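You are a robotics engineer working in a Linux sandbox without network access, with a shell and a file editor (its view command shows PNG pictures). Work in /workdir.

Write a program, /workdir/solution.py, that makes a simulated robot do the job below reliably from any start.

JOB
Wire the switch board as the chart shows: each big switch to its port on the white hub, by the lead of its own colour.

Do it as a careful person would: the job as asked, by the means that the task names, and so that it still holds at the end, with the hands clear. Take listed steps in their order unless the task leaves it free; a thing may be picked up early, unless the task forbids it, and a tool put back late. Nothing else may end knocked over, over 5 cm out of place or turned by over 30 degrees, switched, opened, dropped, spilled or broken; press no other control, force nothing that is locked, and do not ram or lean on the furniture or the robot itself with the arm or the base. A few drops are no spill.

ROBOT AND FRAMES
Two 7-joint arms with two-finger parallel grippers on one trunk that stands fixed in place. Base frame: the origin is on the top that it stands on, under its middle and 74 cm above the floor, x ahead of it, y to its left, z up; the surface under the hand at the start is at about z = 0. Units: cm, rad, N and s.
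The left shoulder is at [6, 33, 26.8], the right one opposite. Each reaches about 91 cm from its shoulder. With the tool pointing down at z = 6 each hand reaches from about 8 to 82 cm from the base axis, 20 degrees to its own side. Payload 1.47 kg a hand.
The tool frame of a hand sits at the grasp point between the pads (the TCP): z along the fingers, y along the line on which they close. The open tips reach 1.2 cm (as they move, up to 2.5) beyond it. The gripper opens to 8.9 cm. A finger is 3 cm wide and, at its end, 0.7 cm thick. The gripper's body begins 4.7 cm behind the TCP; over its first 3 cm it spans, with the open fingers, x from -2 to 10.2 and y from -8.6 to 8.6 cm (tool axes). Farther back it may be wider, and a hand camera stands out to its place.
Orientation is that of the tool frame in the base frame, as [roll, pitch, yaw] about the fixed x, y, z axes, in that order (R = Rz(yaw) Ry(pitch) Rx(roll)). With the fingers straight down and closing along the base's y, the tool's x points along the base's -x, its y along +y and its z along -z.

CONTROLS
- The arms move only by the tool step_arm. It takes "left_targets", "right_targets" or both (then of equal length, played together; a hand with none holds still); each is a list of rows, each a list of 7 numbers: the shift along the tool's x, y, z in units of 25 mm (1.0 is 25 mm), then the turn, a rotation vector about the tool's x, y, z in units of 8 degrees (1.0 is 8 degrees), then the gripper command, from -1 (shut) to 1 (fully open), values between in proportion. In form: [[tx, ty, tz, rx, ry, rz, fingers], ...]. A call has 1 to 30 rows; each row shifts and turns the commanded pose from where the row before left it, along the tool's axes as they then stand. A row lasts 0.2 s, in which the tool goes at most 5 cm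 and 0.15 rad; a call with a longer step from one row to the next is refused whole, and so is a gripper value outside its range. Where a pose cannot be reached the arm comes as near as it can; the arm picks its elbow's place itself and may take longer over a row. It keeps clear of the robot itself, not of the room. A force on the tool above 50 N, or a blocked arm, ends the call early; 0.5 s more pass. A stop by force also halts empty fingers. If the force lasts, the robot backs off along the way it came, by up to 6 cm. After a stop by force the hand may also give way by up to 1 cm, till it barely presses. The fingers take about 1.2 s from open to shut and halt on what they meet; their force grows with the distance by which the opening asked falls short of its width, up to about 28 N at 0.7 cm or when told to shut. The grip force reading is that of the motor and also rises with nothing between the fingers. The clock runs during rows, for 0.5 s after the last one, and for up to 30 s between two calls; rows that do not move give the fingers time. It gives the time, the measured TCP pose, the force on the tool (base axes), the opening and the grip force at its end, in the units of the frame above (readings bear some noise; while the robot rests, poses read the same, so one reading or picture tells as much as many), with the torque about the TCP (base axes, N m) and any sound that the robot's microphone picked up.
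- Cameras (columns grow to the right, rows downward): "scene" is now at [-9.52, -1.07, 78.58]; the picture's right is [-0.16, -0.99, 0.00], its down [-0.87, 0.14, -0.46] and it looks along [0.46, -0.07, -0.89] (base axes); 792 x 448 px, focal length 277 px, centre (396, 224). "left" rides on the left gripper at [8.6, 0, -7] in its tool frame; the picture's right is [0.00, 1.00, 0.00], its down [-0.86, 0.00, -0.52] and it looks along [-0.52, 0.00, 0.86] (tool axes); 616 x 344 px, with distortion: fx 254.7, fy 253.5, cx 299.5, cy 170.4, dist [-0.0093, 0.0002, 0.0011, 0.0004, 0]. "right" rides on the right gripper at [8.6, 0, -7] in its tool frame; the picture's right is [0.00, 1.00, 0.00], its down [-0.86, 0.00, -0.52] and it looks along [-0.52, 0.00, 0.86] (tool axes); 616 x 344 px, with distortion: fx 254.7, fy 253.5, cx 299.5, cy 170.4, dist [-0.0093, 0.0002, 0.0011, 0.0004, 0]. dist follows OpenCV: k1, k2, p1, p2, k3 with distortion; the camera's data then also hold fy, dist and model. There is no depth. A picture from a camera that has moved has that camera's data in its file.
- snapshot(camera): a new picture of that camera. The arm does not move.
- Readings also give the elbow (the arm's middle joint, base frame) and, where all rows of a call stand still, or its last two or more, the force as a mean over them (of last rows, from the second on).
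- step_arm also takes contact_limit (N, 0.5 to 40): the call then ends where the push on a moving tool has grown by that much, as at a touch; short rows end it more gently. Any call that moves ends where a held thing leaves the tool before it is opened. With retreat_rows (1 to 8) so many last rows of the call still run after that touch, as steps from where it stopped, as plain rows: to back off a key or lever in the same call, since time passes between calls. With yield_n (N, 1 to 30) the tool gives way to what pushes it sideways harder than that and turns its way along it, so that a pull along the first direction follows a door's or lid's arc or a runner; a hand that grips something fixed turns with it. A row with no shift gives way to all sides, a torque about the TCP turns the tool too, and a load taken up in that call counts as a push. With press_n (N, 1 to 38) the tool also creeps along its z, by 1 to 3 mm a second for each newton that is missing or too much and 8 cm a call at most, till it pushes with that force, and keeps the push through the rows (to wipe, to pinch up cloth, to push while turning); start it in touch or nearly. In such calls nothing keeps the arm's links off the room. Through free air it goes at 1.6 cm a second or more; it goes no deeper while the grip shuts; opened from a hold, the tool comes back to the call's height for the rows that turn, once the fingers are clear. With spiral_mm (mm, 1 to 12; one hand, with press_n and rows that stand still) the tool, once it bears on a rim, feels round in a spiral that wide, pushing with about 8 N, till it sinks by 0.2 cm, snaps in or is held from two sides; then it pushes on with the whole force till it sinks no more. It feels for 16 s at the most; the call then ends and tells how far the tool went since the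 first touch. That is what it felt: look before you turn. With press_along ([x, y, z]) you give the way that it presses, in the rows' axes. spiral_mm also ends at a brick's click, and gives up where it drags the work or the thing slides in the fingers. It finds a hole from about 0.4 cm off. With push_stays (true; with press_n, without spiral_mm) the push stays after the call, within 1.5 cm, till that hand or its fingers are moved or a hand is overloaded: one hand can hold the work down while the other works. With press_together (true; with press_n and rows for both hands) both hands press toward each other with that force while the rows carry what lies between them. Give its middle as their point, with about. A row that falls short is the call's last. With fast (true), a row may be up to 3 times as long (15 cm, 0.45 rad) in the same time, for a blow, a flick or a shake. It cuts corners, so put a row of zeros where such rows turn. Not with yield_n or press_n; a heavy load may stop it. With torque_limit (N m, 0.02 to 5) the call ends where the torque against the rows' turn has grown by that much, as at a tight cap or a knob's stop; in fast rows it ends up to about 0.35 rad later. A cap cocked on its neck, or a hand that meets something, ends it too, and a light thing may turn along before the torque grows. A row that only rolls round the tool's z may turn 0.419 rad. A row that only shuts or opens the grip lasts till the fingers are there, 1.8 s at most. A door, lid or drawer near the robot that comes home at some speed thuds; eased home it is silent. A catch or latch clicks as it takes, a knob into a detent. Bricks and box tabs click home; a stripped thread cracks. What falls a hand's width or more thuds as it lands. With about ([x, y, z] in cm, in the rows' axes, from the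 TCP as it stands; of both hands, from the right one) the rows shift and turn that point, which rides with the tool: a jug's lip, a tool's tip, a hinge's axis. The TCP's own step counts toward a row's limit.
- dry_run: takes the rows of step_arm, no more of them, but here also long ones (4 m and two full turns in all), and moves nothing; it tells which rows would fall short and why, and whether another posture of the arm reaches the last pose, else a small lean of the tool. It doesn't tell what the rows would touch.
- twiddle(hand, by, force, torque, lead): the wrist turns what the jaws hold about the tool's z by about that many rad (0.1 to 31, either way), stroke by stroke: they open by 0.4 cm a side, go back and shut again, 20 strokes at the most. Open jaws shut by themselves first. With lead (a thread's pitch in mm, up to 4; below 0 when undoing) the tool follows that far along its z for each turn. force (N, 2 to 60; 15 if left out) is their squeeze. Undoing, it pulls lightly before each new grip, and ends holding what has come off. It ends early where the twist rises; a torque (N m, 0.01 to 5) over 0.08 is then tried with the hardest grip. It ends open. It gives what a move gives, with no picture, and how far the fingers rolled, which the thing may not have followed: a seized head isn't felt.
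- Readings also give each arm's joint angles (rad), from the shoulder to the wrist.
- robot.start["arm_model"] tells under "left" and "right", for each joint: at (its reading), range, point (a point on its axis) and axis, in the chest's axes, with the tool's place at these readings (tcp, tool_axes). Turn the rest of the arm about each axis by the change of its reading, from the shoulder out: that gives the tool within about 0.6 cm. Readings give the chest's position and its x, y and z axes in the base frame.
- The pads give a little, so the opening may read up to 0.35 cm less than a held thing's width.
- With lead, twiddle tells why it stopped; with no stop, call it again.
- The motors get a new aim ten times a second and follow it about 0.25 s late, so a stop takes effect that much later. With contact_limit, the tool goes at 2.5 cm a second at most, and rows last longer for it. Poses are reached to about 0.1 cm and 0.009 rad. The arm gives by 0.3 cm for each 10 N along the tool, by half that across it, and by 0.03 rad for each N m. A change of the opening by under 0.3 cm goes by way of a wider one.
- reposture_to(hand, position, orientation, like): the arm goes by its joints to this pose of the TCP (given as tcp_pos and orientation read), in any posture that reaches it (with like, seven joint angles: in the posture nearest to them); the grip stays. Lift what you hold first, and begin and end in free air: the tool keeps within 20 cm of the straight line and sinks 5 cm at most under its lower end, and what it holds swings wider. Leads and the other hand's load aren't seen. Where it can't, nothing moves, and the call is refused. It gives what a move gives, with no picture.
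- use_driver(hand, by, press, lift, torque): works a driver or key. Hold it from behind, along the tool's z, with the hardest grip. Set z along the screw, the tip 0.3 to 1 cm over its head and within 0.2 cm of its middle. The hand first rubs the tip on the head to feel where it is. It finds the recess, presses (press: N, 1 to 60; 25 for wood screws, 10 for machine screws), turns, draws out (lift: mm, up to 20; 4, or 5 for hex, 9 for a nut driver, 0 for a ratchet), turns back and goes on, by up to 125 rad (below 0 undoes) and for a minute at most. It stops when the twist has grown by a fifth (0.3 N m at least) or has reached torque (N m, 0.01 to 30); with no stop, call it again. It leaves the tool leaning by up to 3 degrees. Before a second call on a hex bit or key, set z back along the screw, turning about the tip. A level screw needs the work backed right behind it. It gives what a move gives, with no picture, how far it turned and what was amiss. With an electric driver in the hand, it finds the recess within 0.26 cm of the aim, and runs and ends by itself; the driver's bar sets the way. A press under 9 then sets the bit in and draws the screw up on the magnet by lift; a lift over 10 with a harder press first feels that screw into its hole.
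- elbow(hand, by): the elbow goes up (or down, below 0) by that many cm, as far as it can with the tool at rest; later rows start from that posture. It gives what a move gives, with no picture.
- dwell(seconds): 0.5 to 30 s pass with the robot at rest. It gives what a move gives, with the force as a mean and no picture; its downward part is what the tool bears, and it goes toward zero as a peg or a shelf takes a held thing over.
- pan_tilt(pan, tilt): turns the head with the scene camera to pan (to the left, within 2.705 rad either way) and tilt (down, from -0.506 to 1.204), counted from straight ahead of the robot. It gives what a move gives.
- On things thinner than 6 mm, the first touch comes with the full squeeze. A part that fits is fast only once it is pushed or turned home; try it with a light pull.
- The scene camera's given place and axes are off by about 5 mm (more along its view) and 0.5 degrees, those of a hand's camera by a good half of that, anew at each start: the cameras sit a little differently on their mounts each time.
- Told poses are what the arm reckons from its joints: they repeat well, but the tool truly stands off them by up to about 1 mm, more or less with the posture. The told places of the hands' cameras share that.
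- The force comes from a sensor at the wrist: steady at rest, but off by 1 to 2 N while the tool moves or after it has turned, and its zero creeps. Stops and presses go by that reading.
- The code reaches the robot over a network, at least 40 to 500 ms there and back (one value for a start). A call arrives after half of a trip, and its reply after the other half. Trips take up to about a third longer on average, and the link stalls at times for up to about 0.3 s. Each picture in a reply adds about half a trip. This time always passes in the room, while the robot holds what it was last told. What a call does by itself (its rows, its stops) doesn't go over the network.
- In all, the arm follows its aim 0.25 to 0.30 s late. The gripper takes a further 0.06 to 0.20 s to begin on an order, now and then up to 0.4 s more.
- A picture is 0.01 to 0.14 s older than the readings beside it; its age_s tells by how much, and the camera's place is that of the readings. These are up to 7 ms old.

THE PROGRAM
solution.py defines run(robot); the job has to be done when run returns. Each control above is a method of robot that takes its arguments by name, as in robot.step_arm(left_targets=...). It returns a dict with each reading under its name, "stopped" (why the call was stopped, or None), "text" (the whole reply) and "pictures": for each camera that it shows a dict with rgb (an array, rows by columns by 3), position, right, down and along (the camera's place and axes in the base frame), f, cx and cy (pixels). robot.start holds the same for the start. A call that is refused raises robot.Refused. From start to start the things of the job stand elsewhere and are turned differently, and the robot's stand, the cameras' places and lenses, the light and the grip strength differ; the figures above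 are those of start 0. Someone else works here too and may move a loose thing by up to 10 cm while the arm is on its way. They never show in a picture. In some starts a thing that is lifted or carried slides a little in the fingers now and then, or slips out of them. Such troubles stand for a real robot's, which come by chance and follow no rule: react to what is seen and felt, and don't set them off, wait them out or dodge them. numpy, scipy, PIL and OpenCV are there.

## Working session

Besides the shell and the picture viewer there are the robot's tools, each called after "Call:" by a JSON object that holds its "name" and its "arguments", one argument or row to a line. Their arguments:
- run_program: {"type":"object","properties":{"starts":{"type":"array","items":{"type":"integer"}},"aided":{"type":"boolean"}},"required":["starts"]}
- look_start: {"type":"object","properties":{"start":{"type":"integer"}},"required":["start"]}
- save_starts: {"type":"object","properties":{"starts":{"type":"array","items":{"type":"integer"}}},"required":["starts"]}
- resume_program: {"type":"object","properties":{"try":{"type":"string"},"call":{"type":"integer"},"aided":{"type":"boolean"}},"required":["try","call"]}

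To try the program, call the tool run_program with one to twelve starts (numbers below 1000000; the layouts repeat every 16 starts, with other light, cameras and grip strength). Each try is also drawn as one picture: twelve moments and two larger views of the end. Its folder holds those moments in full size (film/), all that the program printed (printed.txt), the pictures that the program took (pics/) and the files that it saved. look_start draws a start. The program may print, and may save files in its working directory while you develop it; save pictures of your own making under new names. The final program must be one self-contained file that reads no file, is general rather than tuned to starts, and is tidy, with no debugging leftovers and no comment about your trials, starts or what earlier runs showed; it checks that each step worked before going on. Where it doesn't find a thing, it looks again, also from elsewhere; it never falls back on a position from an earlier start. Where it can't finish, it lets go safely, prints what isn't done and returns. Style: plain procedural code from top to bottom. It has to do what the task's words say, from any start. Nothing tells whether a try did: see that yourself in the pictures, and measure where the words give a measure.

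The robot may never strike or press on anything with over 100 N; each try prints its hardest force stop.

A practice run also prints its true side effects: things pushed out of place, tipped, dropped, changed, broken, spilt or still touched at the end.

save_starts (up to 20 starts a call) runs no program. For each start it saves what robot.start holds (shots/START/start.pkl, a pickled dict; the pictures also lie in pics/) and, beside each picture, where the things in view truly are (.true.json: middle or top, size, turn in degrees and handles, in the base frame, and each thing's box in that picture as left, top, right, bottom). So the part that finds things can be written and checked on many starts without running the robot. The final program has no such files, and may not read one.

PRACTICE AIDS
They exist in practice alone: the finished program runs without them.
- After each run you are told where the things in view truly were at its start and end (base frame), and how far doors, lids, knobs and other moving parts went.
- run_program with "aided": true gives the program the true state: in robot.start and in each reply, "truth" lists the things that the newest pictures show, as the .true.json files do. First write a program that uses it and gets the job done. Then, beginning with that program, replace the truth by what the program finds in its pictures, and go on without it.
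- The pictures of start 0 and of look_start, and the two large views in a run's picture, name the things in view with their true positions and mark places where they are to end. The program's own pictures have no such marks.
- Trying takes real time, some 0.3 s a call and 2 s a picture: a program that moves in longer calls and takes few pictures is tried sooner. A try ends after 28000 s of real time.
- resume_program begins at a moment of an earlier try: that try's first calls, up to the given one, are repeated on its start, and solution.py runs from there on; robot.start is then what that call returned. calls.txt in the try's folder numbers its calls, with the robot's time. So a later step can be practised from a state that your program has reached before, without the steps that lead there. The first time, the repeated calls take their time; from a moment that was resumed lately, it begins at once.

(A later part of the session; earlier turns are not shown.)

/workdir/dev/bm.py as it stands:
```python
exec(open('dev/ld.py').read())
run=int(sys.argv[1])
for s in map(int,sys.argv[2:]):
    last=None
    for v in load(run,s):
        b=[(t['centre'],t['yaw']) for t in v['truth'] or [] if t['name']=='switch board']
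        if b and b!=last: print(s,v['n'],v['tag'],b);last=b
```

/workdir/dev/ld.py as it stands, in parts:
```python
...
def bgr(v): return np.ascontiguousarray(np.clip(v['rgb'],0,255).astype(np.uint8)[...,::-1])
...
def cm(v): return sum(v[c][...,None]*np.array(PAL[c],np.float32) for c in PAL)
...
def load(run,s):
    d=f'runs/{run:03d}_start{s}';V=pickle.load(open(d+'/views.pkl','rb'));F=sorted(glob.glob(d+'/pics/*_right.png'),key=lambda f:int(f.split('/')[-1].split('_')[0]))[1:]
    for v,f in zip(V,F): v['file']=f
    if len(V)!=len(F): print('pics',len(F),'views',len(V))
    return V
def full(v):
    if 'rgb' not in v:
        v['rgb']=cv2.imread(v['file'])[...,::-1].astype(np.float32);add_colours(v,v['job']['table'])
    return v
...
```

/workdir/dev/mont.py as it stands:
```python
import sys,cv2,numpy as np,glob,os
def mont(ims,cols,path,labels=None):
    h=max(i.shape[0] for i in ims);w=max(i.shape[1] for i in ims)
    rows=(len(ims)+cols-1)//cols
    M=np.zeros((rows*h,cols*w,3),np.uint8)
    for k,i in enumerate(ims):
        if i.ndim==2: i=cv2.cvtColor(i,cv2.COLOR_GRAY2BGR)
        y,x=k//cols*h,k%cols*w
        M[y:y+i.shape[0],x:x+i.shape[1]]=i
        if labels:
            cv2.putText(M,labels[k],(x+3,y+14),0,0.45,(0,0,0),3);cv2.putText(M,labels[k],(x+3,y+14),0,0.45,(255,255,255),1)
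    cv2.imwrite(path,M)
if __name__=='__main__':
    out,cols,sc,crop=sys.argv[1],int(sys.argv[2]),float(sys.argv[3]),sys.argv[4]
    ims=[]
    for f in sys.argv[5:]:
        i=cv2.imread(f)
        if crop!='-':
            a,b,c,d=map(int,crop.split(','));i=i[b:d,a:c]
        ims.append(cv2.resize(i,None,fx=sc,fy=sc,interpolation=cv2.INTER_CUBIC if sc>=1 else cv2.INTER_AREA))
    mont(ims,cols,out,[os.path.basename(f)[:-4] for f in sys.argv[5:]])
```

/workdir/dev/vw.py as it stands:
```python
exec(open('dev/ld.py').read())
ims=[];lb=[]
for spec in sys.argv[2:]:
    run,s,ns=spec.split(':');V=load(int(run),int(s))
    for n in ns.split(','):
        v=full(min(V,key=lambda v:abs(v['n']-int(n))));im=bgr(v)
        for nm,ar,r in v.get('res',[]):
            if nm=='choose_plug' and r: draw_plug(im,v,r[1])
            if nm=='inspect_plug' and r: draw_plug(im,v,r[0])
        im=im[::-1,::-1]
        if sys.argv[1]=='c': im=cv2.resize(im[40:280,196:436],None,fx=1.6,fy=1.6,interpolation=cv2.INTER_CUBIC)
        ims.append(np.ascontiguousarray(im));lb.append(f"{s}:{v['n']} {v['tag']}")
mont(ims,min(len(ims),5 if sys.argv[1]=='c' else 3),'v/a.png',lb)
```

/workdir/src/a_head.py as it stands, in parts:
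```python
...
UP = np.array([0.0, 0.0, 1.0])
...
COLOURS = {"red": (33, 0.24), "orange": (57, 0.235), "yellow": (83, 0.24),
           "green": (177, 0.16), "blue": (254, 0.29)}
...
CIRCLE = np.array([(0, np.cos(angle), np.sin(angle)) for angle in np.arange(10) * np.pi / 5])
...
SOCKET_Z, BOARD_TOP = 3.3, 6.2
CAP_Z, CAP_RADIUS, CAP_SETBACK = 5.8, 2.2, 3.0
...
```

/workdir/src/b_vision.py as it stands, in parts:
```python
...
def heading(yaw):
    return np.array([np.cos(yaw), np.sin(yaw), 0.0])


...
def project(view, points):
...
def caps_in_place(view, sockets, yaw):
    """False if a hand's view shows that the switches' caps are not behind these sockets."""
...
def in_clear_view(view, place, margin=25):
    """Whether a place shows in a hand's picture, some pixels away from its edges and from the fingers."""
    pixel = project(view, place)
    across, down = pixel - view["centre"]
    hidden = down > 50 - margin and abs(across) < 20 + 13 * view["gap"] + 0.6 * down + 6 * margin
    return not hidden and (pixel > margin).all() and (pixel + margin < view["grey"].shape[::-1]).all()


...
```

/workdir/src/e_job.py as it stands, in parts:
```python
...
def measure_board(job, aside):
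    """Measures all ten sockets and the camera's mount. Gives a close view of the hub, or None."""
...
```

Call:
{"name": "run_program", "arguments": {
  "starts": [6,9,14,2,4,11,13,7],
  "aided": true
}}

```text
start 6: the program ran to its end; ended at 1111 s after 600 calls; force stops 0; side effects: none; picture: runs/014_start6/film.png
truly, at the start (base frame, cm): yellow lead middle [26.1, 26.6, 0.3]; yellow plug middle [35.3, 33.8, 0.6], turned 117.0 degrees; yellow plug middle [36.6, 32.9, 0.6], turned 129.0 degrees; red lead middle [20.4, 15.2, 0.5]; red plug middle [30.5, 21.0, 0.6], turned -64.0 degrees; red plug middle [32.3, 15.2, 0.6], turned -88.0 degrees; orange lead middle [27.0, 10.6, 0.3]; orange plug middle [39.3, 13.0, 0.6], turned 84.0 degrees; orange plug middle [38.3, 7.1, 0.6], turned 95.0 degrees; green lead middle [25.5, 2.0, 0.3]; green plug middle [37.5, 0.1, 0.6], turned 63.0 degrees; green plug middle [35.8, -4.9, 0.6], turned 67.0 degrees; blue lead middle [24.0, -16.1, 0.3]; blue plug middle [34.8, -10.3, 0.6], turned 105.0 degrees; blue plug middle [36.2, -15.6, 0.6], turned 105.0 degrees; switch board middle [49.9, 12.4, 3.1], turned -91.0 degrees
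truly, at the end (base frame, cm): yellow lead middle [34.6, 18.4, 1.8]; yellow plug middle [45.0, 30.0, 3.3], turned 90.0 degrees; yellow plug middle [44.7, 6.5, 3.3], turned 89.0 degrees; red lead middle [36.9, 23.9, 2.4]; red plug middle [45.1, 37.0, 3.3], turned -91.0 degrees; red plug middle [44.8, 12.5, 3.3], turned 94.0 degrees; orange lead middle [34.0, -1.2, 1.5]; orange plug middle [44.8, 9.5, 3.3], turned 89.0 degrees; orange plug middle [44.5, -12.0, 3.3], turned 89.0 degrees; green lead middle [33.9, 13.7, 1.4]; green plug middle [44.9, 23.0, 3.3], turned 90.0 degrees; green plug middle [44.7, 3.5, 3.3], turned 89.0 degrees; blue lead middle [33.8, 5.7, 1.8]; blue plug middle [44.8, 15.5, 3.3], turned 90.0 degrees; blue plug middle [44.6, -4.5, 3.3], turned 89.0 degrees; switch board middle [49.9, 12.4, 3.1], turned -91.0 degrees
RRoyGGbOooooYyyyYOBB t 1110.9 cpu 76

start 9: the program ran to its end; ended at 1036 s after 588 calls; force stops 0; side effects: none; picture: runs/014_start9/film.png
truly, at the start (base frame, cm): yellow lead middle [21.0, 14.3, 0.3]; yellow plug middle [32.7, 18.1, 0.6], turned 95.0 degrees; yellow plug middle [33.1, 12.6, 0.6], turned 95.0 degrees; red lead middle [30.2, 18.2, 0.3]; red plug middle [42.5, 19.2, 0.6], turned 81.0 degrees; red plug middle [41.6, 13.7, 0.6], turned 81.0 degrees; orange lead middle [27.1, 1.7, 0.3]; orange plug middle [39.2, 4.0, 0.6], turned 88.0 degrees; orange plug middle [39.0, -1.5, 0.6], turned 88.0 degrees; green lead middle [25.9, -16.7, 0.3]; green plug middle [36.0, -9.6, 0.6], turned 112.0 degrees; green plug middle [38.0, -14.7, 0.6], turned 112.0 degrees; blue lead middle [30.5, -30.8, 0.7]; blue plug middle [40.3, -24.2, 0.6], turned 116.0 degrees; blue plug middle [42.7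, -29.2, 0.6], turned 116.0 degrees; switch board middle [51.0, 1.0, 3.1], turned -90.0 degrees
truly, at the end (base frame, cm): yellow lead middle [39.0, 2.9, 1.6]; yellow plug middle [45.9, 18.5, 3.3], turned 90.0 degrees; yellow plug middle [45.9, -5.0, 3.3], turned 90.0 degrees; red lead middle [33.7, 19.9, 0.9]; red plug middle [45.9, 25.5, 3.3], turned 90.0 degrees; red plug middle [43.9, 10.0, 0.6], turned 63.0 degrees; orange lead middle [38.2, -8.4, 2.0]; orange plug middle [45.9, -1.9, 3.3], turned 89.0 degrees; orange plug middle [45.9, -23.4, 3.3], turned 89.0 degrees; green lead middle [37.7, 0.9, 1.5]; green plug middle [45.8, 11.6, 3.3], turned 89.0 degrees; green plug middle [45.9, -8.0, 3.3], turned 90.0 degrees; blue lead middle [34.9, -5.7, 1.7]; blue plug middle [45.9, 4.0, 3.3], turned 90.0 degrees; blue plug middle [45.9, -16.0, 3.3], turned 90.0 degrees; switch board middle [51.0, 1.0, 3.1], turned -90.0 degrees
Not done: the red lead is not in the hub.
YYrGGOORrrrrBbBrrrrrrrrr t 1035.9 cpu 84

start 14: the program ran to its end; ended at 1378 s after 771 calls; force stops 0; side effects: none; picture: runs/014_start14/film.png
truly, at the start (base frame, cm): yellow lead middle [24.8, 23.5, 0.3]; yellow plug middle [36.2, 28.0, 0.6], turned 99.0 degrees; yellow plug middle [37.1, 22.6, 0.6], turned 99.0 degrees; red lead middle [19.6, 7.9, 0.3]; red plug middle [30.5, 13.5, 0.6], turned 104.0 degrees; red plug middle [31.9, 8.2, 0.6], turned 104.0 degrees; orange lead middle [22.2, -3.3, 0.3]; orange plug middle [33.0, 2.6, 0.6], turned 106.0 degrees; orange plug middle [34.5, -2.7, 0.6], turned 106.0 degrees; green lead middle [25.1, -13.2, 0.3]; green plug middle [35.4, -8.0, 0.6], turned 95.0 degrees; green plug middle [37.9, -13.1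, 0.6], turned 103.0 degrees; blue lead middle [16.0, -15.7, 0.3]; blue plug middle [27.8, -11.8, 0.6], turned 99.0 degrees; blue plug middle [28.1, -17.1, 0.6], turned 97.0 degrees; wiring chart middle [59.1, 1.1, 14.0], turned -90.0 degrees
truly, at the end (base frame, cm): yellow lead middle [18.8, 19.6, 0.3]; yellow plug middle [29.6, 24.7, 0.6], turned 106.0 degrees; yellow plug middle [30.3, 22.6, 0.6], turned 113.0 degrees; red lead middle [26.8, 13.8, 0.9]; red plug middle [40.7, 18.5, 3.3], turned 90.0 degrees; red plug middle [34.3, 2.4, 0.6], turned 59.0 degrees; orange lead middle [30.5, -11.1, 1.6]; orange plug middle [40.9, -2.0, 3.3], turned 90.0 degrees; orange plug middle [40.8, -23.4, 3.3], turned 89.0 degrees; green lead middle [23.8, -17.0, 0.8]; green plug middle [30.8, -7.5, 0.7], turned 109.0 degrees; green plug middle [36.5, -13.7, 0.7], turned 117.0 degrees; blue lead middle [26.1, -14.5, 0.7]; blue plug middle [29.8, -1.7, 0.6], turned 149.0 degrees; blue plug middle [40.9, -16.0, 3.3], turned 90.0 degrees; switch board middle [46.0, 1.0, 3.1], turned -90.0 degrees
Not done: the green lead is not in its switch.
Not done: the yellow lead is not in its switch.
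Not done: the blue lead is not in the hub.
Not done: the red lead is not in the hub.
Not done: the yellow lead is not in the hub.
Not done: the green lead is not in the hub.
RrrrrBbbbOoooObgyrgbyrbg t 1378.2 cpu 108

start 2: the program ran to its end; ended at 860 s after 507 calls; force stops 0; side effects: none; picture: runs/014_start2/film.png
truly, at the start (base frame, cm): yellow lead middle [18.8, 17.3, 0.4]; yellow plug middle [27.8, 25.0, 0.6], turned 116.0 degrees; yellow plug middle [30.8, 21.0, 0.6], turned 117.0 degrees; red lead middle [20.3, 13.8, 0.3]; red plug middle [32.7, 15.3, 0.6], turned 86.0 degrees; red plug middle [31.6, 9.9, 0.6], turned 85.0 degrees; orange lead middle [20.5, 0.9, 0.3]; orange plug middle [31.7, 6.2, 0.6], turned 105.0 degrees; orange plug middle [32.5, 0.9, 0.6], turned 97.0 degrees; green lead middle [22.4, -8.0, 0.3]; green plug middle [34.2, -4.4, 0.6], turned 94.0 degrees; green plug middle [34.3, -9.8, 0.6], turned 88.0 degrees; blue lead middle [16.4, -22.6, 0.3]; blue plug middle [28.2, -19.0, 0.6], turned 95.0 degrees; blue plug middle [28.6, -24.4, 0.6], turned 95.0 degrees; wiring chart middle [59.0, -1.0, 14.0], turned -92.0 degrees
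truly, at the end (base frame, cm): yellow lead middle [30.6, 10.8, 1.6]; yellow plug middle [39.8, 21.7, 3.3], turned 90.0 degrees; yellow plug middle [39.9, -1.8, 3.3], turned 90.0 degrees; red lead middle [29.8, 16.1, 1.5]; red plug middle [39.8, 28.7, 3.3], turned 91.0 degrees; red plug middle [39.9, 4.2, 3.3], turned 90.0 degrees; orange lead middle [29.4, -9.5, 1.5]; orange plug middle [39.9, 1.2, 3.3], turned 91.0 degrees; orange plug middle [40.0, -20.3, 3.3], turned 90.0 degrees; green lead middle [32.3, 3.7, 2.4]; green plug middle [39.8, 14.7, 3.3], turned 91.0 degrees; green plug middle [39.9, -4.8, 3.3], turned 90.0 degrees; blue lead middle [30.3, 0.0, 1.7]; blue plug middle [39.9, 7.2, 3.3], turned 90.0 degrees; blue plug middle [40.0, -12.8, 3.3], turned 90.0 degrees; switch board middle [45.0, 4.3, 3.1], turned -90.0 degrees
RRgYYOoooOBbBggGgG t 859.7 cpu 54

start 4: the program ran to its end; ended at 767 s after 380 calls; force stops 0; side effects: none; picture: runs/014_start4/film.png
truly, at the start (base frame, cm): yellow lead middle [26.0, 19.4, 0.3]; yellow plug middle [33.9, 28.8, 0.6], turned 127.0 degrees; yellow plug middle [37.2, 24.4, 0.6], turned 127.0 degrees; red lead middle [23.6, 10.2, 0.3]; red plug middle [33.4, 18.2, 0.6], turned 117.0 degrees; red plug middle [35.0, 13.4, 0.6], turned 122.0 degrees; orange lead middle [24.9, 6.3, 0.3]; orange plug middle [37.0, 8.7, 0.6], turned 89.0 degrees; orange plug middle [36.6, 3.3, 0.6], turned 86.0 degrees; green lead middle [23.6, -11.0, 0.3]; green plug middle [34.0, -4.5, 0.6], turned 110.0 degrees; green plug middle [35.8, -9.7, 0.6], turned 110.0 degrees; blue lead middle [22.2, -19.4, 0.3]; blue plug middle [34.1, -17.1, 0.6], turned 93.0 degrees; blue plug middle [34.2, -22.7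, 0.6], turned 84.0 degrees; wiring chart middle [60.1, 4.1, 14.0], turned -91.0 degrees
truly, at the end (base frame, cm): yellow lead middle [30.8, 12.6, 1.7]; yellow plug middle [40.9, 23.5, 3.3], turned 90.0 degrees; yellow plug middle [40.9, 0.0, 3.3], turned 90.0 degrees; red lead middle [31.3, 16.5, 1.5]; red plug middle [40.9, 30.5, 3.3], turned 91.0 degrees; red plug middle [40.9, 6.0, 3.3], turned 90.0 degrees; orange lead middle [31.5, -4.8, 1.7]; orange plug middle [40.9, 3.0, 3.3], turned 90.0 degrees; orange plug middle [40.9, -18.5, 3.3], turned 89.0 degrees; green lead middle [31.4, 9.1, 1.7]; green plug middle [40.9, 16.5, 3.3], turned 90.0 degrees; green plug middle [40.9, -3.0, 3.3], turned 90.0 degrees; blue lead middle [30.3, -1.8, 1.6]; blue plug middle [40.9, 9.0, 3.3], turned 90.0 degrees; blue plug middle [40.9, -11.0, 3.3], turned 90.0 degrees; switch board middle [46.0, 6.0, 3.1], turned -90.0 degrees
RRGGoYYBBOoO t 766.5 cpu 41

start 11: the program ran to its end; ended at 980 s after 523 calls; force stops 0; side effects: none; picture: runs/014_start11/film.png
truly, at the start (base frame, cm): yellow lead middle [17.6, 22.0, 0.3]; yellow plug middle [28.9, 26.9, 0.6], turned 100.0 degrees; yellow plug middle [29.9, 21.5, 0.6], turned 100.0 degrees; red lead middle [19.5, 13.7, 0.3]; red plug middle [31.7, 14.6, 0.6], turned 81.0 degrees; red plug middle [30.9, 9.1, 0.6], turned 81.0 degrees; orange lead middle [24.5, -4.1, 0.3]; orange plug middle [33.1, 4.7, 0.6], turned 123.0 degrees; orange plug middle [36.0, 0.0, 0.6], turned 123.0 degrees; green lead middle [21.4, -15.6, 0.4]; green plug middle [31.5, -8.5, 0.6], turned 112.0 degrees; green plug middle [33.4, -13.4, 0.6], turned 113.0 degrees; blue lead middle [22.0, -18.1, 0.3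]; blue plug middle [34.4, -18.5, 0.6], turned 77.0 degrees; blue plug middle [32.8, -23.7, 0.6], turned 79.0 degrees; wiring chart middle [59.0, 4.0, 14.0], turned -92.0 degrees
truly, at the end (base frame, cm): yellow lead middle [30.7, 2.8, 2.5]; yellow plug middle [40.0, 17.3, 3.3], turned 91.0 degrees; yellow plug middle [40.0, -6.2, 3.3], turned 91.0 degrees; red lead middle [34.9, 8.3, 3.0]; red plug middle [40.0, 24.3, 3.3], turned 91.0 degrees; red plug middle [40.0, -0.2, 3.3], turned 90.0 degrees; orange lead middle [32.9, -11.2, 2.6]; orange plug middle [40.0, -3.2, 3.3], turned 89.0 degrees; orange plug middle [40.0, -24.7, 3.3], turned 89.0 degrees; green lead middle [28.2, 2.6, 1.3]; green plug middle [40.0, 10.3, 3.3], turned 90.0 degrees; green plug middle [38.7, 1.2, 0.6], turned 103.0 degrees; blue lead middle [29.7, -6.9, 1.6]; blue plug middle [40.0, 2.8, 3.3], turned 90.0 degrees; blue plug middle [40.0, -17.2, 3.3], turned 90.0 degrees; switch board middle [45.1, -0.2, 3.1], turned -90.0 degrees
Not done: the green lead is not in the hub.
RrRgBbBoYYgogoOOgG t 980.0 cpu 72

start 13: the program ran to its end; ended at 1679 s after 900 calls; force stops 0; side effects: none; picture: runs/014_start13/film.png
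truly, at the start (base frame, cm): yellow lead middle [24.9, 17.7, 0.3]; yellow plug middle [35.0, 24.6, 0.6], turned 111.0 degrees; yellow plug middle [37.0, 19.4, 0.6], turned 111.0 degrees; red lead middle [18.1, 8.5, 0.3]; red plug middle [29.8, 12.7, 0.6], turned 98.0 degrees; red plug middle [30.0, 7.7, 0.6], turned 99.0 degrees; orange lead middle [21.6, 3.9, 0.3]; orange plug middle [34.5, 3.7, 0.6], turned 86.0 degrees; orange plug middle [32.2, -0.5, 0.6], turned 76.0 degrees; green lead middle [23.3, -4.8, 0.3]; green plug middle [35.1, -8.5, 0.6], turned 59.0 degrees; green plug middle [32.1, -13.2, 0.6], turned 58.0 degrees; blue lead middle [20.4, -19.7, 0.3]; blue plug middle [32.6, -21.1, 0.6], turned 71.0 degrees; blue plug middle [30.7, -26.3, 0.6], turned 71.0 degrees; wiring chart middle [59.8, -0.1, 14.0], turned -92.0 degrees
truly, at the end (base frame, cm): yellow lead middle [25.3, 4.5, 2.2]; yellow plug middle [32.8, 16.6, 3.3], turned 99.0 degrees; yellow plug middle [37.3, -6.4, 3.3], turned 100.0 degrees; red lead middle [22.8, -5.4, 0.8]; red plug middle [22.4, 7.0, 0.7], turned 147.0 degrees; red plug middle [36.2, -0.6, 3.3], turned 101.0 degrees; orange lead middle [28.0, -15.2, 1.2]; orange plug middle [32.8, -8.6, 0.7], turned -5.0 degrees; orange plug middle [40.7, -24.6, 3.3], turned 100.0 degrees; green lead middle [25.5, -1.2, 1.2]; green plug middle [34.2, 9.8, 3.3], turned 101.0 degrees; green plug middle [37.8, -9.4, 3.3], turned 100.0 degrees; blue lead middle [17.9, -19.1, 0.3]; blue plug middle [27.5, -20.9, 0.6], turned 51.0 degrees; blue plug middle [29.6, -26.7, 0.6], turned 63.0 degrees; switch board middle [41.2, 0.4, 3.1], turned -79.0 degrees
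Not done: the red lead is not in its switch.
Not done: the blue lead is not in the hub.
Not done: the orange lead is not in the hub.
Not done: the blue lead is not in its switch.
rGGOooooYYbrorborboRrrrr t 1678.8 cpu 120

start 7: the program ran to its end; ended at 1795 s after 886 calls; force stops 0; side effects: none; picture: runs/014_start7/film.png
truly, at the start (base frame, cm): yellow lead middle [27.6, 29.8, 0.3]; yellow plug middle [39.5, 32.6, 0.6], turned 90.0 degrees; yellow plug middle [39.5, 27.1, 0.6], turned 90.0 degrees; red lead middle [23.0, 17.3, 0.3]; red plug middle [35.2, 16.6, 0.6], turned 74.0 degrees; red plug middle [33.7, 11.4, 0.6], turned 74.0 degrees; orange lead middle [29.0, 7.4, 0.3]; orange plug middle [41.3, 8.0, 0.6], turned 80.0 degrees; orange plug middle [40.3, 2.6, 0.6], turned 80.0 degrees; green lead middle [25.0, -4.8, 0.3]; green plug middle [36.8, -1.3, 0.6], turned 94.0 degrees; green plug middle [37.2, -6.8, 0.6], turned 94.0 degrees; blue lead middle [24.1, -15.2, 0.3]; blue plug middle [36.3, -14.4, 0.6], turned 81.0 degrees; blue plug middle [35.5, -19.8, 0.6], turned 81.0 degrees; switch board middle [50.1, 8.5, 3.1], turned -90.0 degrees
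truly, at the end (base frame, cm): yellow lead middle [30.9, 30.5, 0.3]; yellow plug middle [45.0, 28.8, 0.6], turned 76.0 degrees; yellow plug middle [38.4, 23.3, 0.6], turned 80.0 degrees; red lead middle [25.9, 8.6, 0.3]; red plug middle [38.5, 18.6, 0.8], turned 116.0 degrees; red plug middle [35.0, 4.7, 0.6], turned 108.0 degrees; orange lead middle [26.8, 3.1, 0.5]; orange plug middle [37.1, 9.4, 0.7], turned 91.0 degrees; orange plug middle [39.8, -1.3, 0.6], turned 87.0 degrees; green lead middle [27.6, 1.8, 0.3]; green plug middle [32.7, 18.7, 0.6], turned 177.0 degrees; green plug middle [37.8, -11.9, 0.6], turned 54.0 degrees; blue lead middle [28.6, -17.4, 0.3]; blue plug middle [33.2, -10.8, 0.6], turned 91.0 degrees; blue plug middle [43.4, -13.2, 0.6], turned 110.0 degrees; switch board middle [50.9, 8.5, 3.1], turned -92.0 degrees
Not done: the red lead is not in its switch.
Not done: the yellow lead is not in its switch.
Not done: the green lead is not in its switch.
Not done: the blue lead is not in the hub.
Not done: the red lead is not in the hub.
Not done: the orange lead is not in the hub.
Not done: the yellow lead is not in the hub.
Not done: the green lead is not in the hub.
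Not done: the blue lead is not in its switch.
Not done: the orange lead is not in its switch.
royggbroybgroybgoryboygr t 1793.9 cpu 133
```

```bash
cd /workdir && python3 dev/why.py 14 6 9 14 2 4 11 13 7
```

```text
6 #90 orange > orange F | insp [38.1 7.46 0.6 -0.4 0. 0. ] al-0.60 d([0. 0.], [-3.42 0.9]) #97 take STOP   take!
6 #110 yellow > 3 F | insp [36.29 32.83 0.6 0.76 0. 0. ] al-4.00 d([ 1.33 -2.87], [ 0.61 -3.55])
6 #196 blue > 0 F | insp [ 34.55 -10.42 0.6 0.26 0. 0. ] al-0.60 d([0. 0.], [-3.51 -0.42]) #203 take STOP   take!
6 #247 orange > 2 F | insp [41.89 19.71 1.01 0.77 -0.24 0.02] al-1.10 d([-0.36 -0.35], [-3.9 -1.01]) h1.00/1.18 sl -0.25 h0.91/1.18 sl -0.46
6 #279 orange > 2 F | insp [37.97 18.58 1.04 0.8 -0.28 0.01] al-0.60 d([0. 0.], [-2.9 5.62]) h1.00/1.18 sl -0.20 h0.86/1.18 sl -0.41
6 #308 orange > 2 F | insp [34.39 23.5 0.89 1.15 -0.28 0. ] al-3.00 d([-1.57 0.15], [-2.79 -2.59])
6 #334 orange > 2 F | insp [31.28 21.21 0.89 1.32 -0.2 -0.06] al-0.60 d([-0.48 0.12], [-1.35 -3.27]) #344 take STOP   take!
6 #390 yellow > yellow F | insp [42.07 37.63 0.6 1.09 0. 0. ] al-3.00 d([-4.9 1.41], [-4.9 1.41])
6 #412 yellow > yellow F | insp [37.26 38.93 0.6 1.25 0. 0. ] al-0.60 d([0. 0.], [-3.48 0.62])
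6 #432 yellow > yellow F | insp [33.67 39.38 0.6 1.57 0. 0. ] al-3.00 d([0. 0.], [ 1.99 -3.01])
9 #74 red > red F | insp [42.21 19.24 0.6 -0.16 0. 0. ] al-2.00 d([-2.22 1.89], [-3.29 1.56])
9 #188 orange > 2 T | insp [39.4 9.06 0.6 0.5 0. 0. ] al-0.60 d([ 1.4 -1.52], [-3.95 4.11]) h0.99/1.20 sl 0.37 h0.97/1.20 sl 0.02 spiral REGRIP REGRIP
9 #257 red > 1 F | insp [43.98 10.12 0.6 -0.11 0. 0. ] al-4.00 d([ 2.22 -2.75], [-5.8 2.14]) #267 take STOP   take!
9 #276 red > 1 F | insp [43.99 10.02 0.6 -0.2 0. 0. ] al-4.00 d([ 1.96 -2.94], [ 1.96 -2.94]) #286 take STOP   take!
9 #295 red > 1 F | insp [44.04 10.17 0.6 -0.29 0. 0. ] al-4.00 d([ 2.01 -3.74], [ 1.43 -5.65]) #305 take STOP   take!
9 #314 red > 1 F | insp [43.86 10.46 0.72 -0.39 -0.07 -0.02] al-4.00 d([ 0.97 -4.19], [ 0.97 -4.19]) #322 take STOP   take!
9 #368 blue > blue F | insp [ 42.49 -28.98 0.6 -1.12 0. 0. ] al-2.00 d([-0.9 -0.44], [-3.57 0.49])
9 #420 red > 1 F | insp [43.85 10.4 0.6 -0.39 0. 0. ] al-4.00 d([-0.95 -2.31], [-4.84 -1.25]) #430 take STOP   take!
9 #439 red > 1 F | insp [43.91 10.43 0.6 -0.4 0. 0. ] al-4.00 d([-0.97 -2.3], [-5.12 -0.55]) #449 take STOP   take!
9 #458 red > 1 F | insp [43.87 10.52 0.6 -0.44 0. 0. ] al-4.00 d([-1.97 -1.83], [-7.99 -2.85]) #468 take STOP   take!
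9 #477 red > 1 F | insp [43.9 10.39 0.6 -0.41 0. 0. ] al-4.00 d([-1.72 -1.43], [-5.12 -0.49]) #487 take STOP   take!
9 #496 red > 1 F | insp [43.91 10.38 0.6 -0.4 0. 0. ] al-4.00 d([-0.78 -1.84], [-4.92 -0.08]) #506 take STOP   take!
9 #515 red > 1 F | insp [43.82 10.27 0.6 -0.38 0. 0. ] al-4.00 d([-0.75 -1.86], [-4.92 -0.17]) #525 take STOP   take!
9 #534 red > 1 F | insp [43.8 10.26 0.6 -0.41 0. 0. ] al-4.00 d([-0.8 -1.83], [-4.92 -0.03]) #544 take STOP   take!
9 #553 red > 1 F | insp [43.78 10.28 0.6 -0.43 0. 0. ] al-4.00 d([-0.84 -1.82], [-4.92 0.06]) #563 take STOP   take!
9 #572 red > 1 F | insp [43.73 10.14 0.6 -0.4 0. 0. ] al-4.00 d([-1.7 -1.45], [-7.87 -3.17]) #582 take STOP   take!
14 #56 red > 1 F | insp [31.97 8.15 0.6 -0.24 0. 0. ] al-0.60 d([0. 0.], [-3.52 0.35]) h0.99/1.19 sl -0.11
14 #86 red > 1 F | insp [29.1 8.01 0.6 -0.73 0. 0. ] al-0.60 d([0. 0.], [-3.53 -0.19]) h0.98/1.19 sl -0.06
14 #117 red > 1 F | insp [27.79 4.35 0.6 -0.88 0. 0. ] al-3.00 d([-0.95 1.16], [-1.05 -3.45])
14 #145 red > 1 F | insp [26.91 0.86 0.6 -1. 0. 0. ] al-0.60 d([-0.24 2.22], [0.75 3.46]) h1.00/1.19 sl -0.11
14 #214 blue > 0 F | insp [ 27.59 -11.67 0.6 0.04 0. 0. ] al-0.60 d([0. 0.], [-3.5 -0.15]) h0.96/1.19 sl -0.00 #230  STOP  
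14 #237 blue > 0 F | insp [ 24.71 -11.37 0.6 0.31 0. 0. ] al-0.60 d([0. 0.], [-3.49 -0.58]) h0.97/1.19 sl -0.03
14 #275 blue > 0 F | insp [ 21.92 -11.27 0.6 0.97 0. 0. ] al-3.00 d([0. 0.], [ 3.17 -1.57]) #282 take STOP   take!
14 #305 orange > orange T | insp [34.2 -2.78 0.6 0.28 0. 0. ] al-0.60 d([0. 0.], [-3.5 -0.47]) h1.00/1.19 sl -0.09 h0.99/1.19 sl -0.17 REGRIP
14 #350 orange > 2 F | insp [32.98 1.99 0.6 0.78 0. 0. ] al-0.60 d([0. 0.], [-3.54 -0.68]) h0.99/1.19 sl -0.07
14 #388 orange > 2 F | insp [29.55 1.23 0.6 0.93 0. 0. ] al-0.60 d([0. 0.], [-2.89 -2.22]) #395 take STOP   take!
14 #418 orange > 2 F | insp [29.58 1.2 0.6 0.93 0. 0. ] al-3.00 d([0. 0.], [ 2.51 -2.49])
14 #483 blue > 0 F | insp [ 24.75 -11.78 0.6 0.8 0. 0. ] al-0.60 d([2.12 0.03], [ 3.56 -1.36]) h0.95/1.19 sl 0.19 #500 insert STOP   #502  STOP  
14 #523 green > green F | insp [33.09 -8.73 0.6 0.7 0. 0. ] al-0.60 d([0. 0.], [-3.52 0.31]) #530 take STOP   take!
14 #553 yellow > 3 F | insp [36.77 22.64 0.6 -0.01 0. 0. ] al-0.60 d([0. 0.], [-3.5 0.05]) h0.99/1.19 sl -0.10
14 #583 red > 1 F | insp [36.33 -5.32 0.6 -1.03 0. 0. ] al-5.00 d([1.01 7.03], [-0.11 6.95])
14 #609 green > green F | insp [33.09 -8.72 0.6 0.7 0. 0. ] al-0.60 d([0. 0.], [-3.91 -0.01]) h0.94/1.19 sl 0.05
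14 #642 blue > 0 F | insp [30.32 -5.19 0.6 0.72 0. 0. ] al0.50 d([-1.24 2.91], [-0.49 3.57]) take!
14 #670 yellow > 3 F | insp [33.21 22.65 0.6 0.11 0. 0. ] al-0.60 d([0. 0.], [-3.48 -0.37]) h0.99/1.19 sl -0.06 #687  STOP  
14 #694 red > 1 F | insp [39.66 0.26 0.6 -0.56 0. 0. ] al-3.00 d([0.05 2.91], [-5.62 2.33])
14 #716 blue > 0 F | insp [31.81 -7.5 0.6 0.53 0. 0. ] al-6.00 d([-1.22 5.07], [-1.22 5.07]) #731  STOP  
14 #753 green > green F | insp [28.85 -4.45 0.73 0.44 -0.09 -0.08] al-3.00 d([ 0.21 -0.45], [ 1.48 -3.17])
2 #16 red > 1 T | insp [31.44 9.9 0.6 -0.09 0. 0. ] al-0.60 d([0. 0.], [-3.49 0.3]) h0.98/1.22 sl -0.04 h0.98/1.22 sl -0.10 spiral REGRIP
2 #74 green > green F | insp [34.05 -4.48 0.6 0.07 0. 0. ] al-0.60 d([0. 0.], [-3.49 -0.23]) h0.35/1.22 sl None
2 #184 orange > 2 F | insp [31.74 5.75 0.6 0.86 0. 0. ] al-0.60 d([-4.06 -2.45], [-4.06 -2.45]) #194 take STOP   take!
2 #203 orange > 2 F | insp [31.66 5.68 0.6 0.87 0. 0. ] al-0.60 d([-3.08 -1.33], [-3.46 -1.01]) #213 take STOP   take!
2 #222 orange > 2 F | insp [31.83 5.65 0.6 0.88 0. 0. ] al-3.00 d([-1.53 -2.63], [-1.46 -3.33])
2 #251 orange > 2 T | insp [30.47 2.33 0.6 0.93 0. 0. ] al-0.60 d([0. 0.], [-1.69 -3.1]) h0.91/1.22 sl 0.11 h0.76/1.22 sl 0.17 REGRIP
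2 #313 blue > blue F | insp [ 28.83 -23.55 0.6 -1.11 0. 0. ] al-0.60 d([0. 0.], [-3.58 0.44]) #320 take STOP   take!
2 #329 blue > blue T | insp [ 28.83 -23.54 0.6 -1.11 0. 0. ] al-0.60 d([0. 0.], [-3.58 0.44]) h0.96/1.22 sl 0.04 h0.87/1.22 sl -0.01 REGRIP
2 #359 green > green F | insp [30.72 -4.56 0.6 0.01 0. 0. ] al-0.60 d([ 0.51 -1.], [ 2.52 -2.48]) h0.42/1.22 sl None
2 #380 green > 4 F | insp [34.13 -9.9 0.6 -0.02 0. 0. ] al-3.00 d([ 0.38 -5.01], [-0.12 -5.])
2 #431 green > green F | insp [34.75 -6.44 0.6 -0.27 0. 0. ] al-0.60 d([-0.13 -0.48], [-2.76 1.28]) h0.40/1.22 sl None
4 #44 red > red T | insp [33.1 18.01 0.6 0.47 0. 0. ] al-0.60 d([0. 0.], [-3.58 0.44]) h0.99/1.18 sl -0.06 h0.99/1.18 sl 0.02 REGRIP
4 #136 orange > orange F | insp [36.34 3.41 0.6 -0.16 0. 0. ] al-2.00 d([0. 0.], [-3.46 0.55])
4 #303 orange > 2 F | insp [39.21 10. 0.6 -0. 0. 0. ] al-4.00 d([2. 2.5], [-5.99 6.01]) #315  STOP   #316  STOP  
4 #323 orange > 2 T | insp [34.15 15.5 0.6 0.36 0. 0. ] al-0.60 d([-1.04 -1.47], [-1.44 -3.23]) h0.97/1.18 sl -0.06 h0.90/1.18 sl 0.02 REGRIP
11 #47 red > red F | insp [31.68 14.44 0.6 0.46 0. 0. ] al-0.60 d([0. 0.], [-3.58 0.47]) #54 take STOP   take!
11 #93 green > green F | insp [31.19 -8.56 0.6 0.38 0. 0. ] al-0.60 d([0. 0.], [-3.44 -0.83]) #100 take STOP   take!
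11 #140 blue > blue F | insp [ 33.62 -24.17 0.6 -0.81 0. 0. ] al-0.60 d([0. 0.], [-3.53 0.08]) #147 take STOP   take!
11 #184 orange > orange F | insp [35.69 0.06 0.6 0.35 0. 0. ] al-2.00 d([-1.19 -2.57], [-6.84 1.22]) #198  STOP   #200 let_go STOP  
11 #208 yellow > 3 T | insp [29.51 21.48 0.6 0.18 0. 0. ] al-0.60 d([-2.24 1.11], [-3.53 -0.15]) h0.99/1.22 sl -0.15 h0.99/1.22 sl -0.05 REGRIP
11 #279 green > green F | insp [33.42 0.44 1.03 -0.2 0.13 -0.06] al-0.60 d([ 0.09 -2.06], [ 0.09 -2.06]) #289 take STOP   take!
11 #298 orange > orange F | insp [32.5 4.68 0.6 0.12 0. 0. ] al-0.60 d([1.11 3.16], [0.49 4.09]) #308 take STOP   take!
11 #317 green > green F | insp [33.04 0.42 1.23 0.03 0.27 0.16] al-3.00 d([-4.82 -6.14], [-4.82 -6.14]) #327 take STOP   take!
11 #344 orange > 2 F | insp [32.56 4.73 0.6 0.04 0. 0. ] al-3.00 d([3.44 1.63], [0.37 3.52]) #354 take STOP   take!
11 #371 orange > 2 T | insp [32.55 4.73 0.6 0.04 0. 0. ] al-0.60 d([2.46 1.09], [0.37 3.52]) h0.97/1.22 sl 0.04 h0.87/1.22 sl 0.04 spiral REGRIP
11 #447 green > 4 F | insp [34.86 0.19 0.6 0.29 0. 0. ] al-0.60 d([-2.35 -4.36], [-2.35 -4.36]) #455 take STOP   take!
13 #22 red > red F | insp [29.52 12.67 0.6 0.15 0. 0. ] al-0.60 d([0. 0.], [-3.46 -0.51]) h0.99/1.20 sl -0.15 h0.98/1.20 sl -0.06 spiral push_home!
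13 #164 orange > 2 F | insp [35.05 4.53 0.6 0.24 0. 0. ] al-0.60 d([0. 0.], [-2.45 -2.65]) h0.97/1.20 sl -0.15
13 #209 orange > 2 F | insp [33.06 2.03 0.6 0.41 0. 0. ] al-0.60 d([0. 0.], [-1.3 -3.29]) h0.96/1.20 sl -0.10 #226  STOP  
13 #253 orange > 2 F | insp [31.91 -1.47 1.34 0.31 -0.42 -0.03] al-3.00 d([0. 0.], [ 1.53 -3.19])
13 #290 orange > 2 F | insp [33.29 -5.45 0.86 0.49 -0.26 -0.01] al-0.60 d([1.09 1.15], [-0.28 -5.82]) h0.97/1.24 sl 0.03 h0.99/1.20 sl 0.76
13 #409 blue > 0 F | insp [ 32.31 -21.05 0.6 -0.33 0. 0. ] al-0.60 d([-2.23 -1.87], [-3.18 -1.55]) h0.87/1.20 sl -0.03
13 #455 red > red F | insp [27.09 11.77 0.6 1.05 0. 0. ] al-0.60 d([-2.42 0.8], [-3.6 -0.25]) h0.97/1.28 sl 0.07 #468  STOP  the held thing left the #474  STOP  
13 #495 orange > 2 F | insp [34.45 -9.11 0.94 -0.11 -0.33 -0.01] al-0.60 d([-0.17 -1.49], [-3.15 -1.16]) take!
13 #529 red > red F | insp [24.11 12.46 0.6 0.99 0. 0. ] al-3.00 d([0.96 0.57], [ 3.75 -0.65]) #539 take STOP   take!
13 #562 blue > 0 F | insp [ 29.58 -22.75 0.6 -0.65 0. 0. ] al-0.60 d([-3.19 2.41], [-3.19 2.41]) h0.92/1.20 sl -0.04
13 #596 orange > 2 F | insp [34.75 -6.06 0.75 0.52 -0.1 0.03] al-3.00 d([-6.39 2.1], [-6.39 2.1]) #609  STOP   #610  STOP  
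13 #625 red > red F | insp [24.12 12.46 0.6 0.99 0. 0. ] al-0.60 d([0. 0.], [ 2.66 -2.33]) h1.00/1.20 sl -0.05 h0.98/1.20 sl 0.04 spiral push_home!
13 #664 blue > blue F | insp [ 27.7 -23.55 0.6 -0.47 0. 0. ] al-5.00 d([-0.23 -0.45], [ 1.76 -3.14])
13 #686 orange > 2 F | insp [35.05 -6.19 0.77 0.4 -0.12 -0.06] al-2.00 d([-3.38 -3.58], [-3.38 -3.58]) #699  STOP   #700  STOP  
13 #717 red > 1 T | insp [34.03 -1.51 0.6 1.28 0. 0. ] al-0.60 d([0.73 2.39], [-1.38 4.08]) h0.92/1.20 sl -0.02 h0.97/1.20 sl -0.07 spiral REGRIP
13 #759 red > red F | insp [26.98 9.89 0.6 0.77 0. 0. ] al-0.60 d([-1.07 -0.33], [-3.53 0.07]) #770 take STOP  the held thing left the h0.99/1.24 sl -0.06 #773 insert STOP  
13 #796 red > red F | insp [23.69 9.56 0.6 0.81 0. 0. ] al-0.60 d([-1.4 -0.74], [-3.53 -0.09]) h0.96/1.20 sl -0.08 #810  STOP  the held thing left the #815 insert STOP  
13 #840 red > red F | insp [20.42 9.43 0.6 1.01 0. 0. ] al-3.00 d([-2.81 1.17], [-1.81 -4.77]) #850 take STOP   take!
13 #875 red > red F | insp [20.48 9.41 0.6 1.02 0. 0. ] al-0.60 d([ 1.35 -2.58], [ 1.78 -2.84]) h1.00/1.20 sl 0.17 #894 insert STOP  
7 #22 red > 1 F | insp [33.38 11.43 0.6 -0.28 0. 0. ] al-0.60 d([0. 0.], [-3.5 0.5]) h0.98/1.20 sl -0.17
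7 #51 orange > 2 F | insp [41. 7.99 0.6 -0.18 0. 0. ] al-0.60 d([0. 0.], [-3.53 0.13]) h0.89/1.20 sl -0.24
7 #82 yellow > 3 F | insp [39.24 27.18 0.6 0.02 0. 0. ] al-0.60 d([0. 0.], [-3.5 -0.05]) h0.99/1.20 sl -0.14
7 #116 green > green F | insp [36.52 -1.35 0.6 0.07 0. 0. ] al-0.60 d([0. 0.], [-3.49 -0.23]) h0.95/1.20 sl -0.03 h0.96/1.20 sl -0.01 push_home!
7 #170 green > green F | insp [43.21 21.5 0.6 0.34 0. 0. ] al-2.00 d([0. 0.], [-5.68 -0.45])
7 #203 blue > 0 F | insp [ 36.04 -14.36 0.6 -0.15 0. 0. ] al-0.60 d([0. 0.], [-3.46 0.53]) h0.86/1.20 sl -0.07
7 #240 red > 1 F | insp [29.97 11.92 0.6 -0.24 0. 0. ] al-0.60 d([0. 0.], [-3.03 -1.83]) h1.00/1.20 sl -0.07 #256  STOP  
7 #285 orange > 2 F | insp [37.55 8.19 0.6 -0.18 0. 0. ] al-0.60 d([0. 0.], [-3.53 0.13]) h0.81/1.20 sl -0.07
7 #315 yellow > 3 F | insp [35.85 27.16 0.6 0.1 0. 0. ] al-0.60 d([0. 0.], [-3.48 -0.35]) h0.99/1.20 sl -0.13
7 #355 blue > 0 F | insp [ 33.08 -13.96 0.6 -0.44 0. 0. ] al-2.00 d([-0.03 1.12], [-2.74 2.4])
7 #381 green > 4 F | insp [36.58 -5.19 0.6 -0.6 0. 0. ] al-3.00 d([0. 0.], [ 0.65 -3.48])
7 #413 red > red F | insp [32.49 15.77 0.6 0.33 0. 0. ] al-3.00 d([ 0.64 -1.89], [ 2.86 -2.2])
7 #441 orange > orange F | insp [40.04 2.51 0.6 -0.03 0. 0. ] al-3.00 d([0. 0.], [-2.57 -2.43])
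7 #469 yellow > yellow F | insp [35.39 29.82 0.6 -0.01 0. 0. ] al-3.00 d([ 0.5 -0.], [2.02 2.99]) #485  STOP  
7 #508 blue > blue F | insp [ 33.5 -16.56 0.6 -0.25 0. 0. ] al-3.00 d([0. 0.], [ 1.8 -3.04])
7 #544 green > 4 F | insp [37.22 -8.58 0.6 -0.62 0. 0. ] al-0.60 d([0. 0.], [ 0.57 -3.49]) h0.88/1.20 sl 0.01
7 #582 orange > orange F | insp [37.47 0.05 0.6 -0.03 0. 0. ] al-0.60 d([0. 0.], [-0.1 -3.5]) #589 take STOP   take!
7 #612 red > 1 F | insp [30.16 9.17 0.6 0.29 0. 0. ] al-0.60 d([ 0.53 -3.5], [ 0.53 -3.5]) h0.59/1.20 sl -0.14
7 #652 yellow > yellow F | insp [35.78 29.99 0.6 0.02 0. 0. ] al-0.60 d([0. 0.], [-3.48 -1.06]) h1.00/1.20 sl -0.11 h0.99/1.20 sl -0.04 push_home!
7 #708 blue > blue F | insp [ 35.33 -19.56 0.6 -0.24 0. 0. ] al-0.60 d([0. 0.], [ 1.83 -3.02]) h0.93/1.20 sl -0.05 h0.94/1.20 sl 0.05 push_home!
7 #752 orange > 2 F | insp [35.77 8.37 0.6 0.35 0. 0. ] al-0.60 d([0. 0.], [ 1.66 -3.12]) #759 take STOP   take!
7 #774 yellow > yellow F | insp [42.81 27.64 0.6 -0.27 0. 0. ] al-0.60 d([-0.83 0.75], [-5.16 1.97]) h0.99/1.25 sl -0.20 h0.99/1.25 sl 0.02 spiral push_home!
7 #834 green > green F | insp [33.63 12.62 0.6 1.15 0. 0. ] al-3.00 d([-0.71 0.87], [0.53 3.6]) #844 take STOP   take!
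7 #869 red > red F | insp [35.89 11.38 0.77 0.32 0.15 0.01] al1.50 d([3.95 0.79], [2.85 7.27])
```

```bash
cd /workdir && python3 dev/bm.py 14 13 7 | cut -c1-100; cat > dev/t13.py <<'E'
exec(open('dev/ld.py').read())
ims=[];lb=[]
for s in (7,13,14):
    V=load(14,s);k=0
    for v in V:
        if v['tag'] not in('choose_plug','insert'): continue
        full(v);J=v['job']
        if not caps_in_place(v,J['sockets'],J['yaw']):
            im=bgr(v);m=np.clip(cm(v),0,255).astype(np.uint8)
            for c in COLOURS:
                cap = J['sockets'][c] + CAP_SETBACK * heading(J['yaw']) + (CAP_Z - SOCKET_Z) * UP
                for p in cap + 0.75 * CAP_RADIUS * CIRCLE[:, ::-1]:
                    if in_clear_view(v,p,3):
                        for i in (im,m): cv2.circle(i,tuple(project(v,p).astype(int).tolist()),2,(255,255,255),-1)
            ims+=[np.ascontiguousarray(np.vstack([im[:150:-1,::-1],m[:150:-1,::-1]]))];lb+=[f"{s}:{v['n']}"];k+=1
            if k==2: break
mont(ims,3,'v/a.png',lb)
E
python3 dev/t13.py
```

```text
13 5 measure_board [([46.0, 1.0, 3.1], -90.0)]
13 480 choose_plug [([44.9, 0.9, 3.1], -88.0)]
13 653 follow_board [([45.1, 0.9, 3.1], -88.0)]
13 781 choose_plug [([43.2, 0.7, 3.1], -84.0)]
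13 825 follow_board [([41.2, 0.4, 3.1], -79.0)]
7 5 measure_board [([50.1, 8.5, 3.1], -90.0)]
7 809 follow_board [([50.9, 8.5, 3.1], -92.0)]
```

View /workdir/v/a.png

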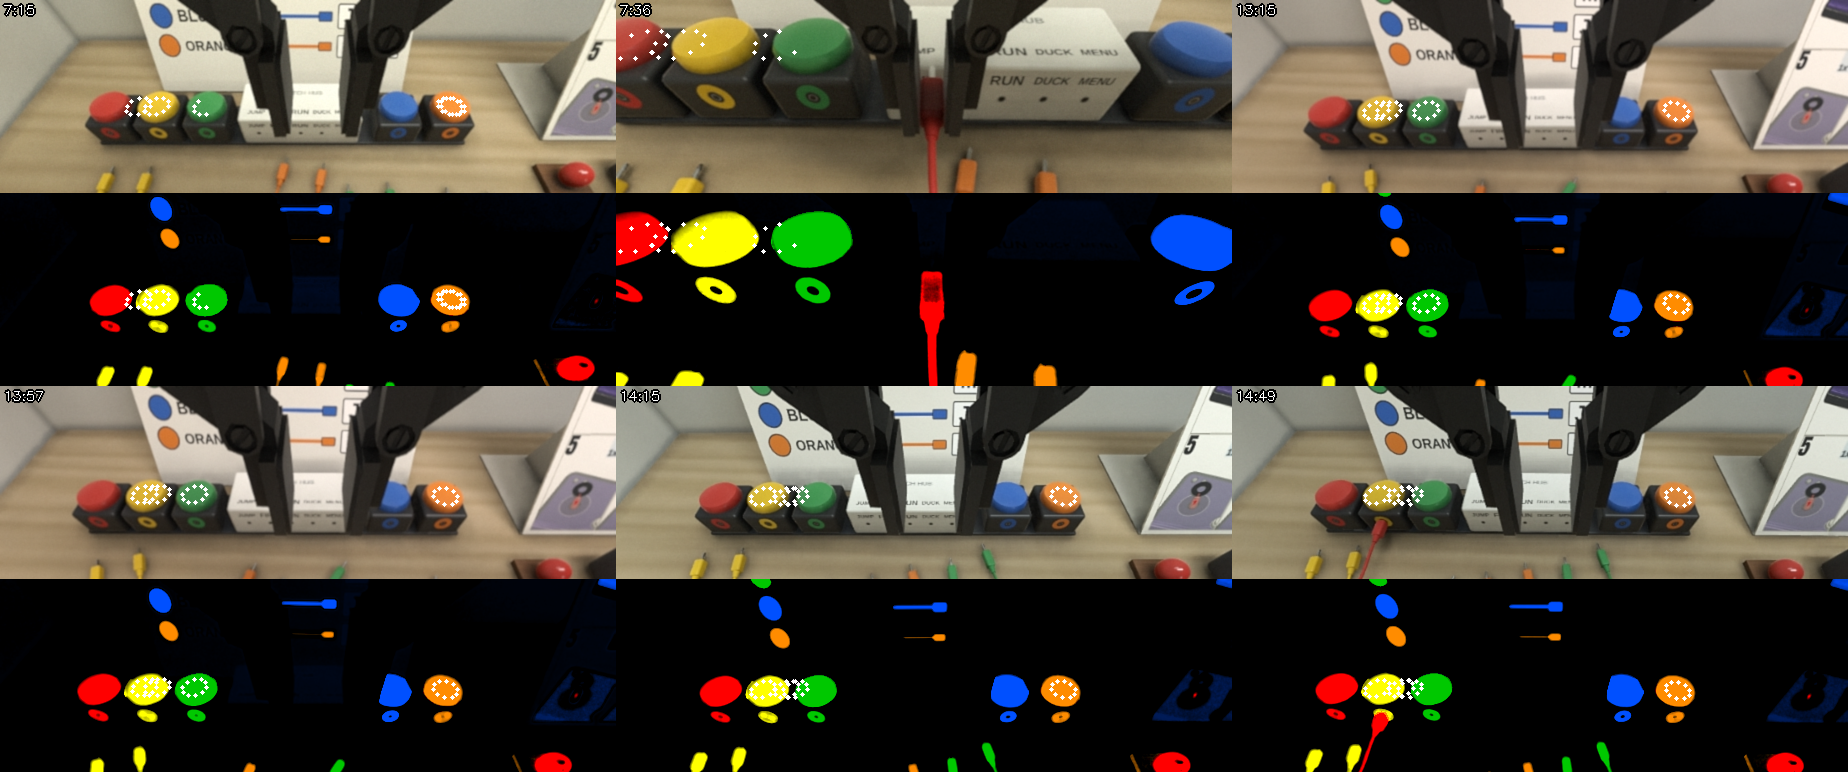

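```bash
cd /workdir && cat > dev/t14.py <<'E'
exec(open('dev/ld.py').read())
_fm=fit_mount
def fit_mount(views,sg,so):
    r=_fm(views,sg,so);print('  ',[(v['n'],str(n)[0]) for v,n,_ in sg].__repr__().replace("'",'').replace(' ',''),np.array([p[1] for p in r[1].values()]).round(1),'%.2f'%r[2]);return r
for s in map(int,sys.argv[2:]):
    V=[full(v) for v in load(int(sys.argv[1]),s)[:3]];J=dict(V[0]['job']);it=iter(V)
    look_at_board=lambda *a: next(it)
    print(s,np.array([p[1] for p in J['sockets'].values()]).round(1),[v['gap'] for v in V]);measure_board(J,0)
E
python3 dev/t14.py 14 7 13 4; python3 dev/vw.py f 14:7:5,7,9
```

```text
7 [ 32.  -16.3  25.2  18.5  -9. ] [8.89, 8.89, 8.89]
   [(7,r),(7,o),(7,y),(7,g),(7,b)] [ 30.  -15.9  25.6  18.7  -9.8] 3.80
   [(5,o),(5,g),(5,0),(5,1),(5,2),(5,3),(5,4),(7,o),(7,y),(7,g),(7,0),(7,1),(7,2),(7,3),(7,4),(9,g),(9,0),(9,1),(9,2),(9,3),(9,4)] [ 28.5 -16.1  25.9  18.9 -15.7  11.4   8.4   5.4   2.4  -0.6] 0.19
13 [ 25.3 -23.2  18.3  11.5 -16. ] [8.88, 8.88, 8.88]
   [(7,r),(7,o),(7,y),(7,g),(7,b)] [ 21.7 -23.6  18.2  11.4 -16. ] 1.85
   [(5,o),(5,g),(5,b),(5,0),(5,1),(5,2),(5,3),(5,4),(7,o),(7,y),(7,g),(7,b),(7,0),(7,1),(7,2),(7,3),(7,4),(9,g),(9,b),(9,0),(9,1),(9,2),(9,3),(9,4)] [ 16.6 -23.6  18.4  11.4 -16.1   4.    1.   -2.   -5.   -8. ] 0.26
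4 [ 30.5 -17.7  23.8  16.8 -10.5] [8.88, 8.88, 8.88]
   [(7,r),(7,o),(7,y),(7,g),(7,b)] [ 30.2 -18.6  23.3  16.3 -11.1] 0.23
   [(5,r),(5,o),(5,g),(5,b),(5,0),(5,1),(5,2),(5,3),(5,4),(7,r),(7,o),(7,y),(7,g),(7,b),(7,0),(7,1),(7,2),(7,3),(7,4),(9,g),(9,b),(9,0),(9,1),(9,2),(9,3),(9,4)] [ 30.4 -18.5  23.4  16.4 -11.    9.    6.    3.   -0.   -3. ] 0.21
```

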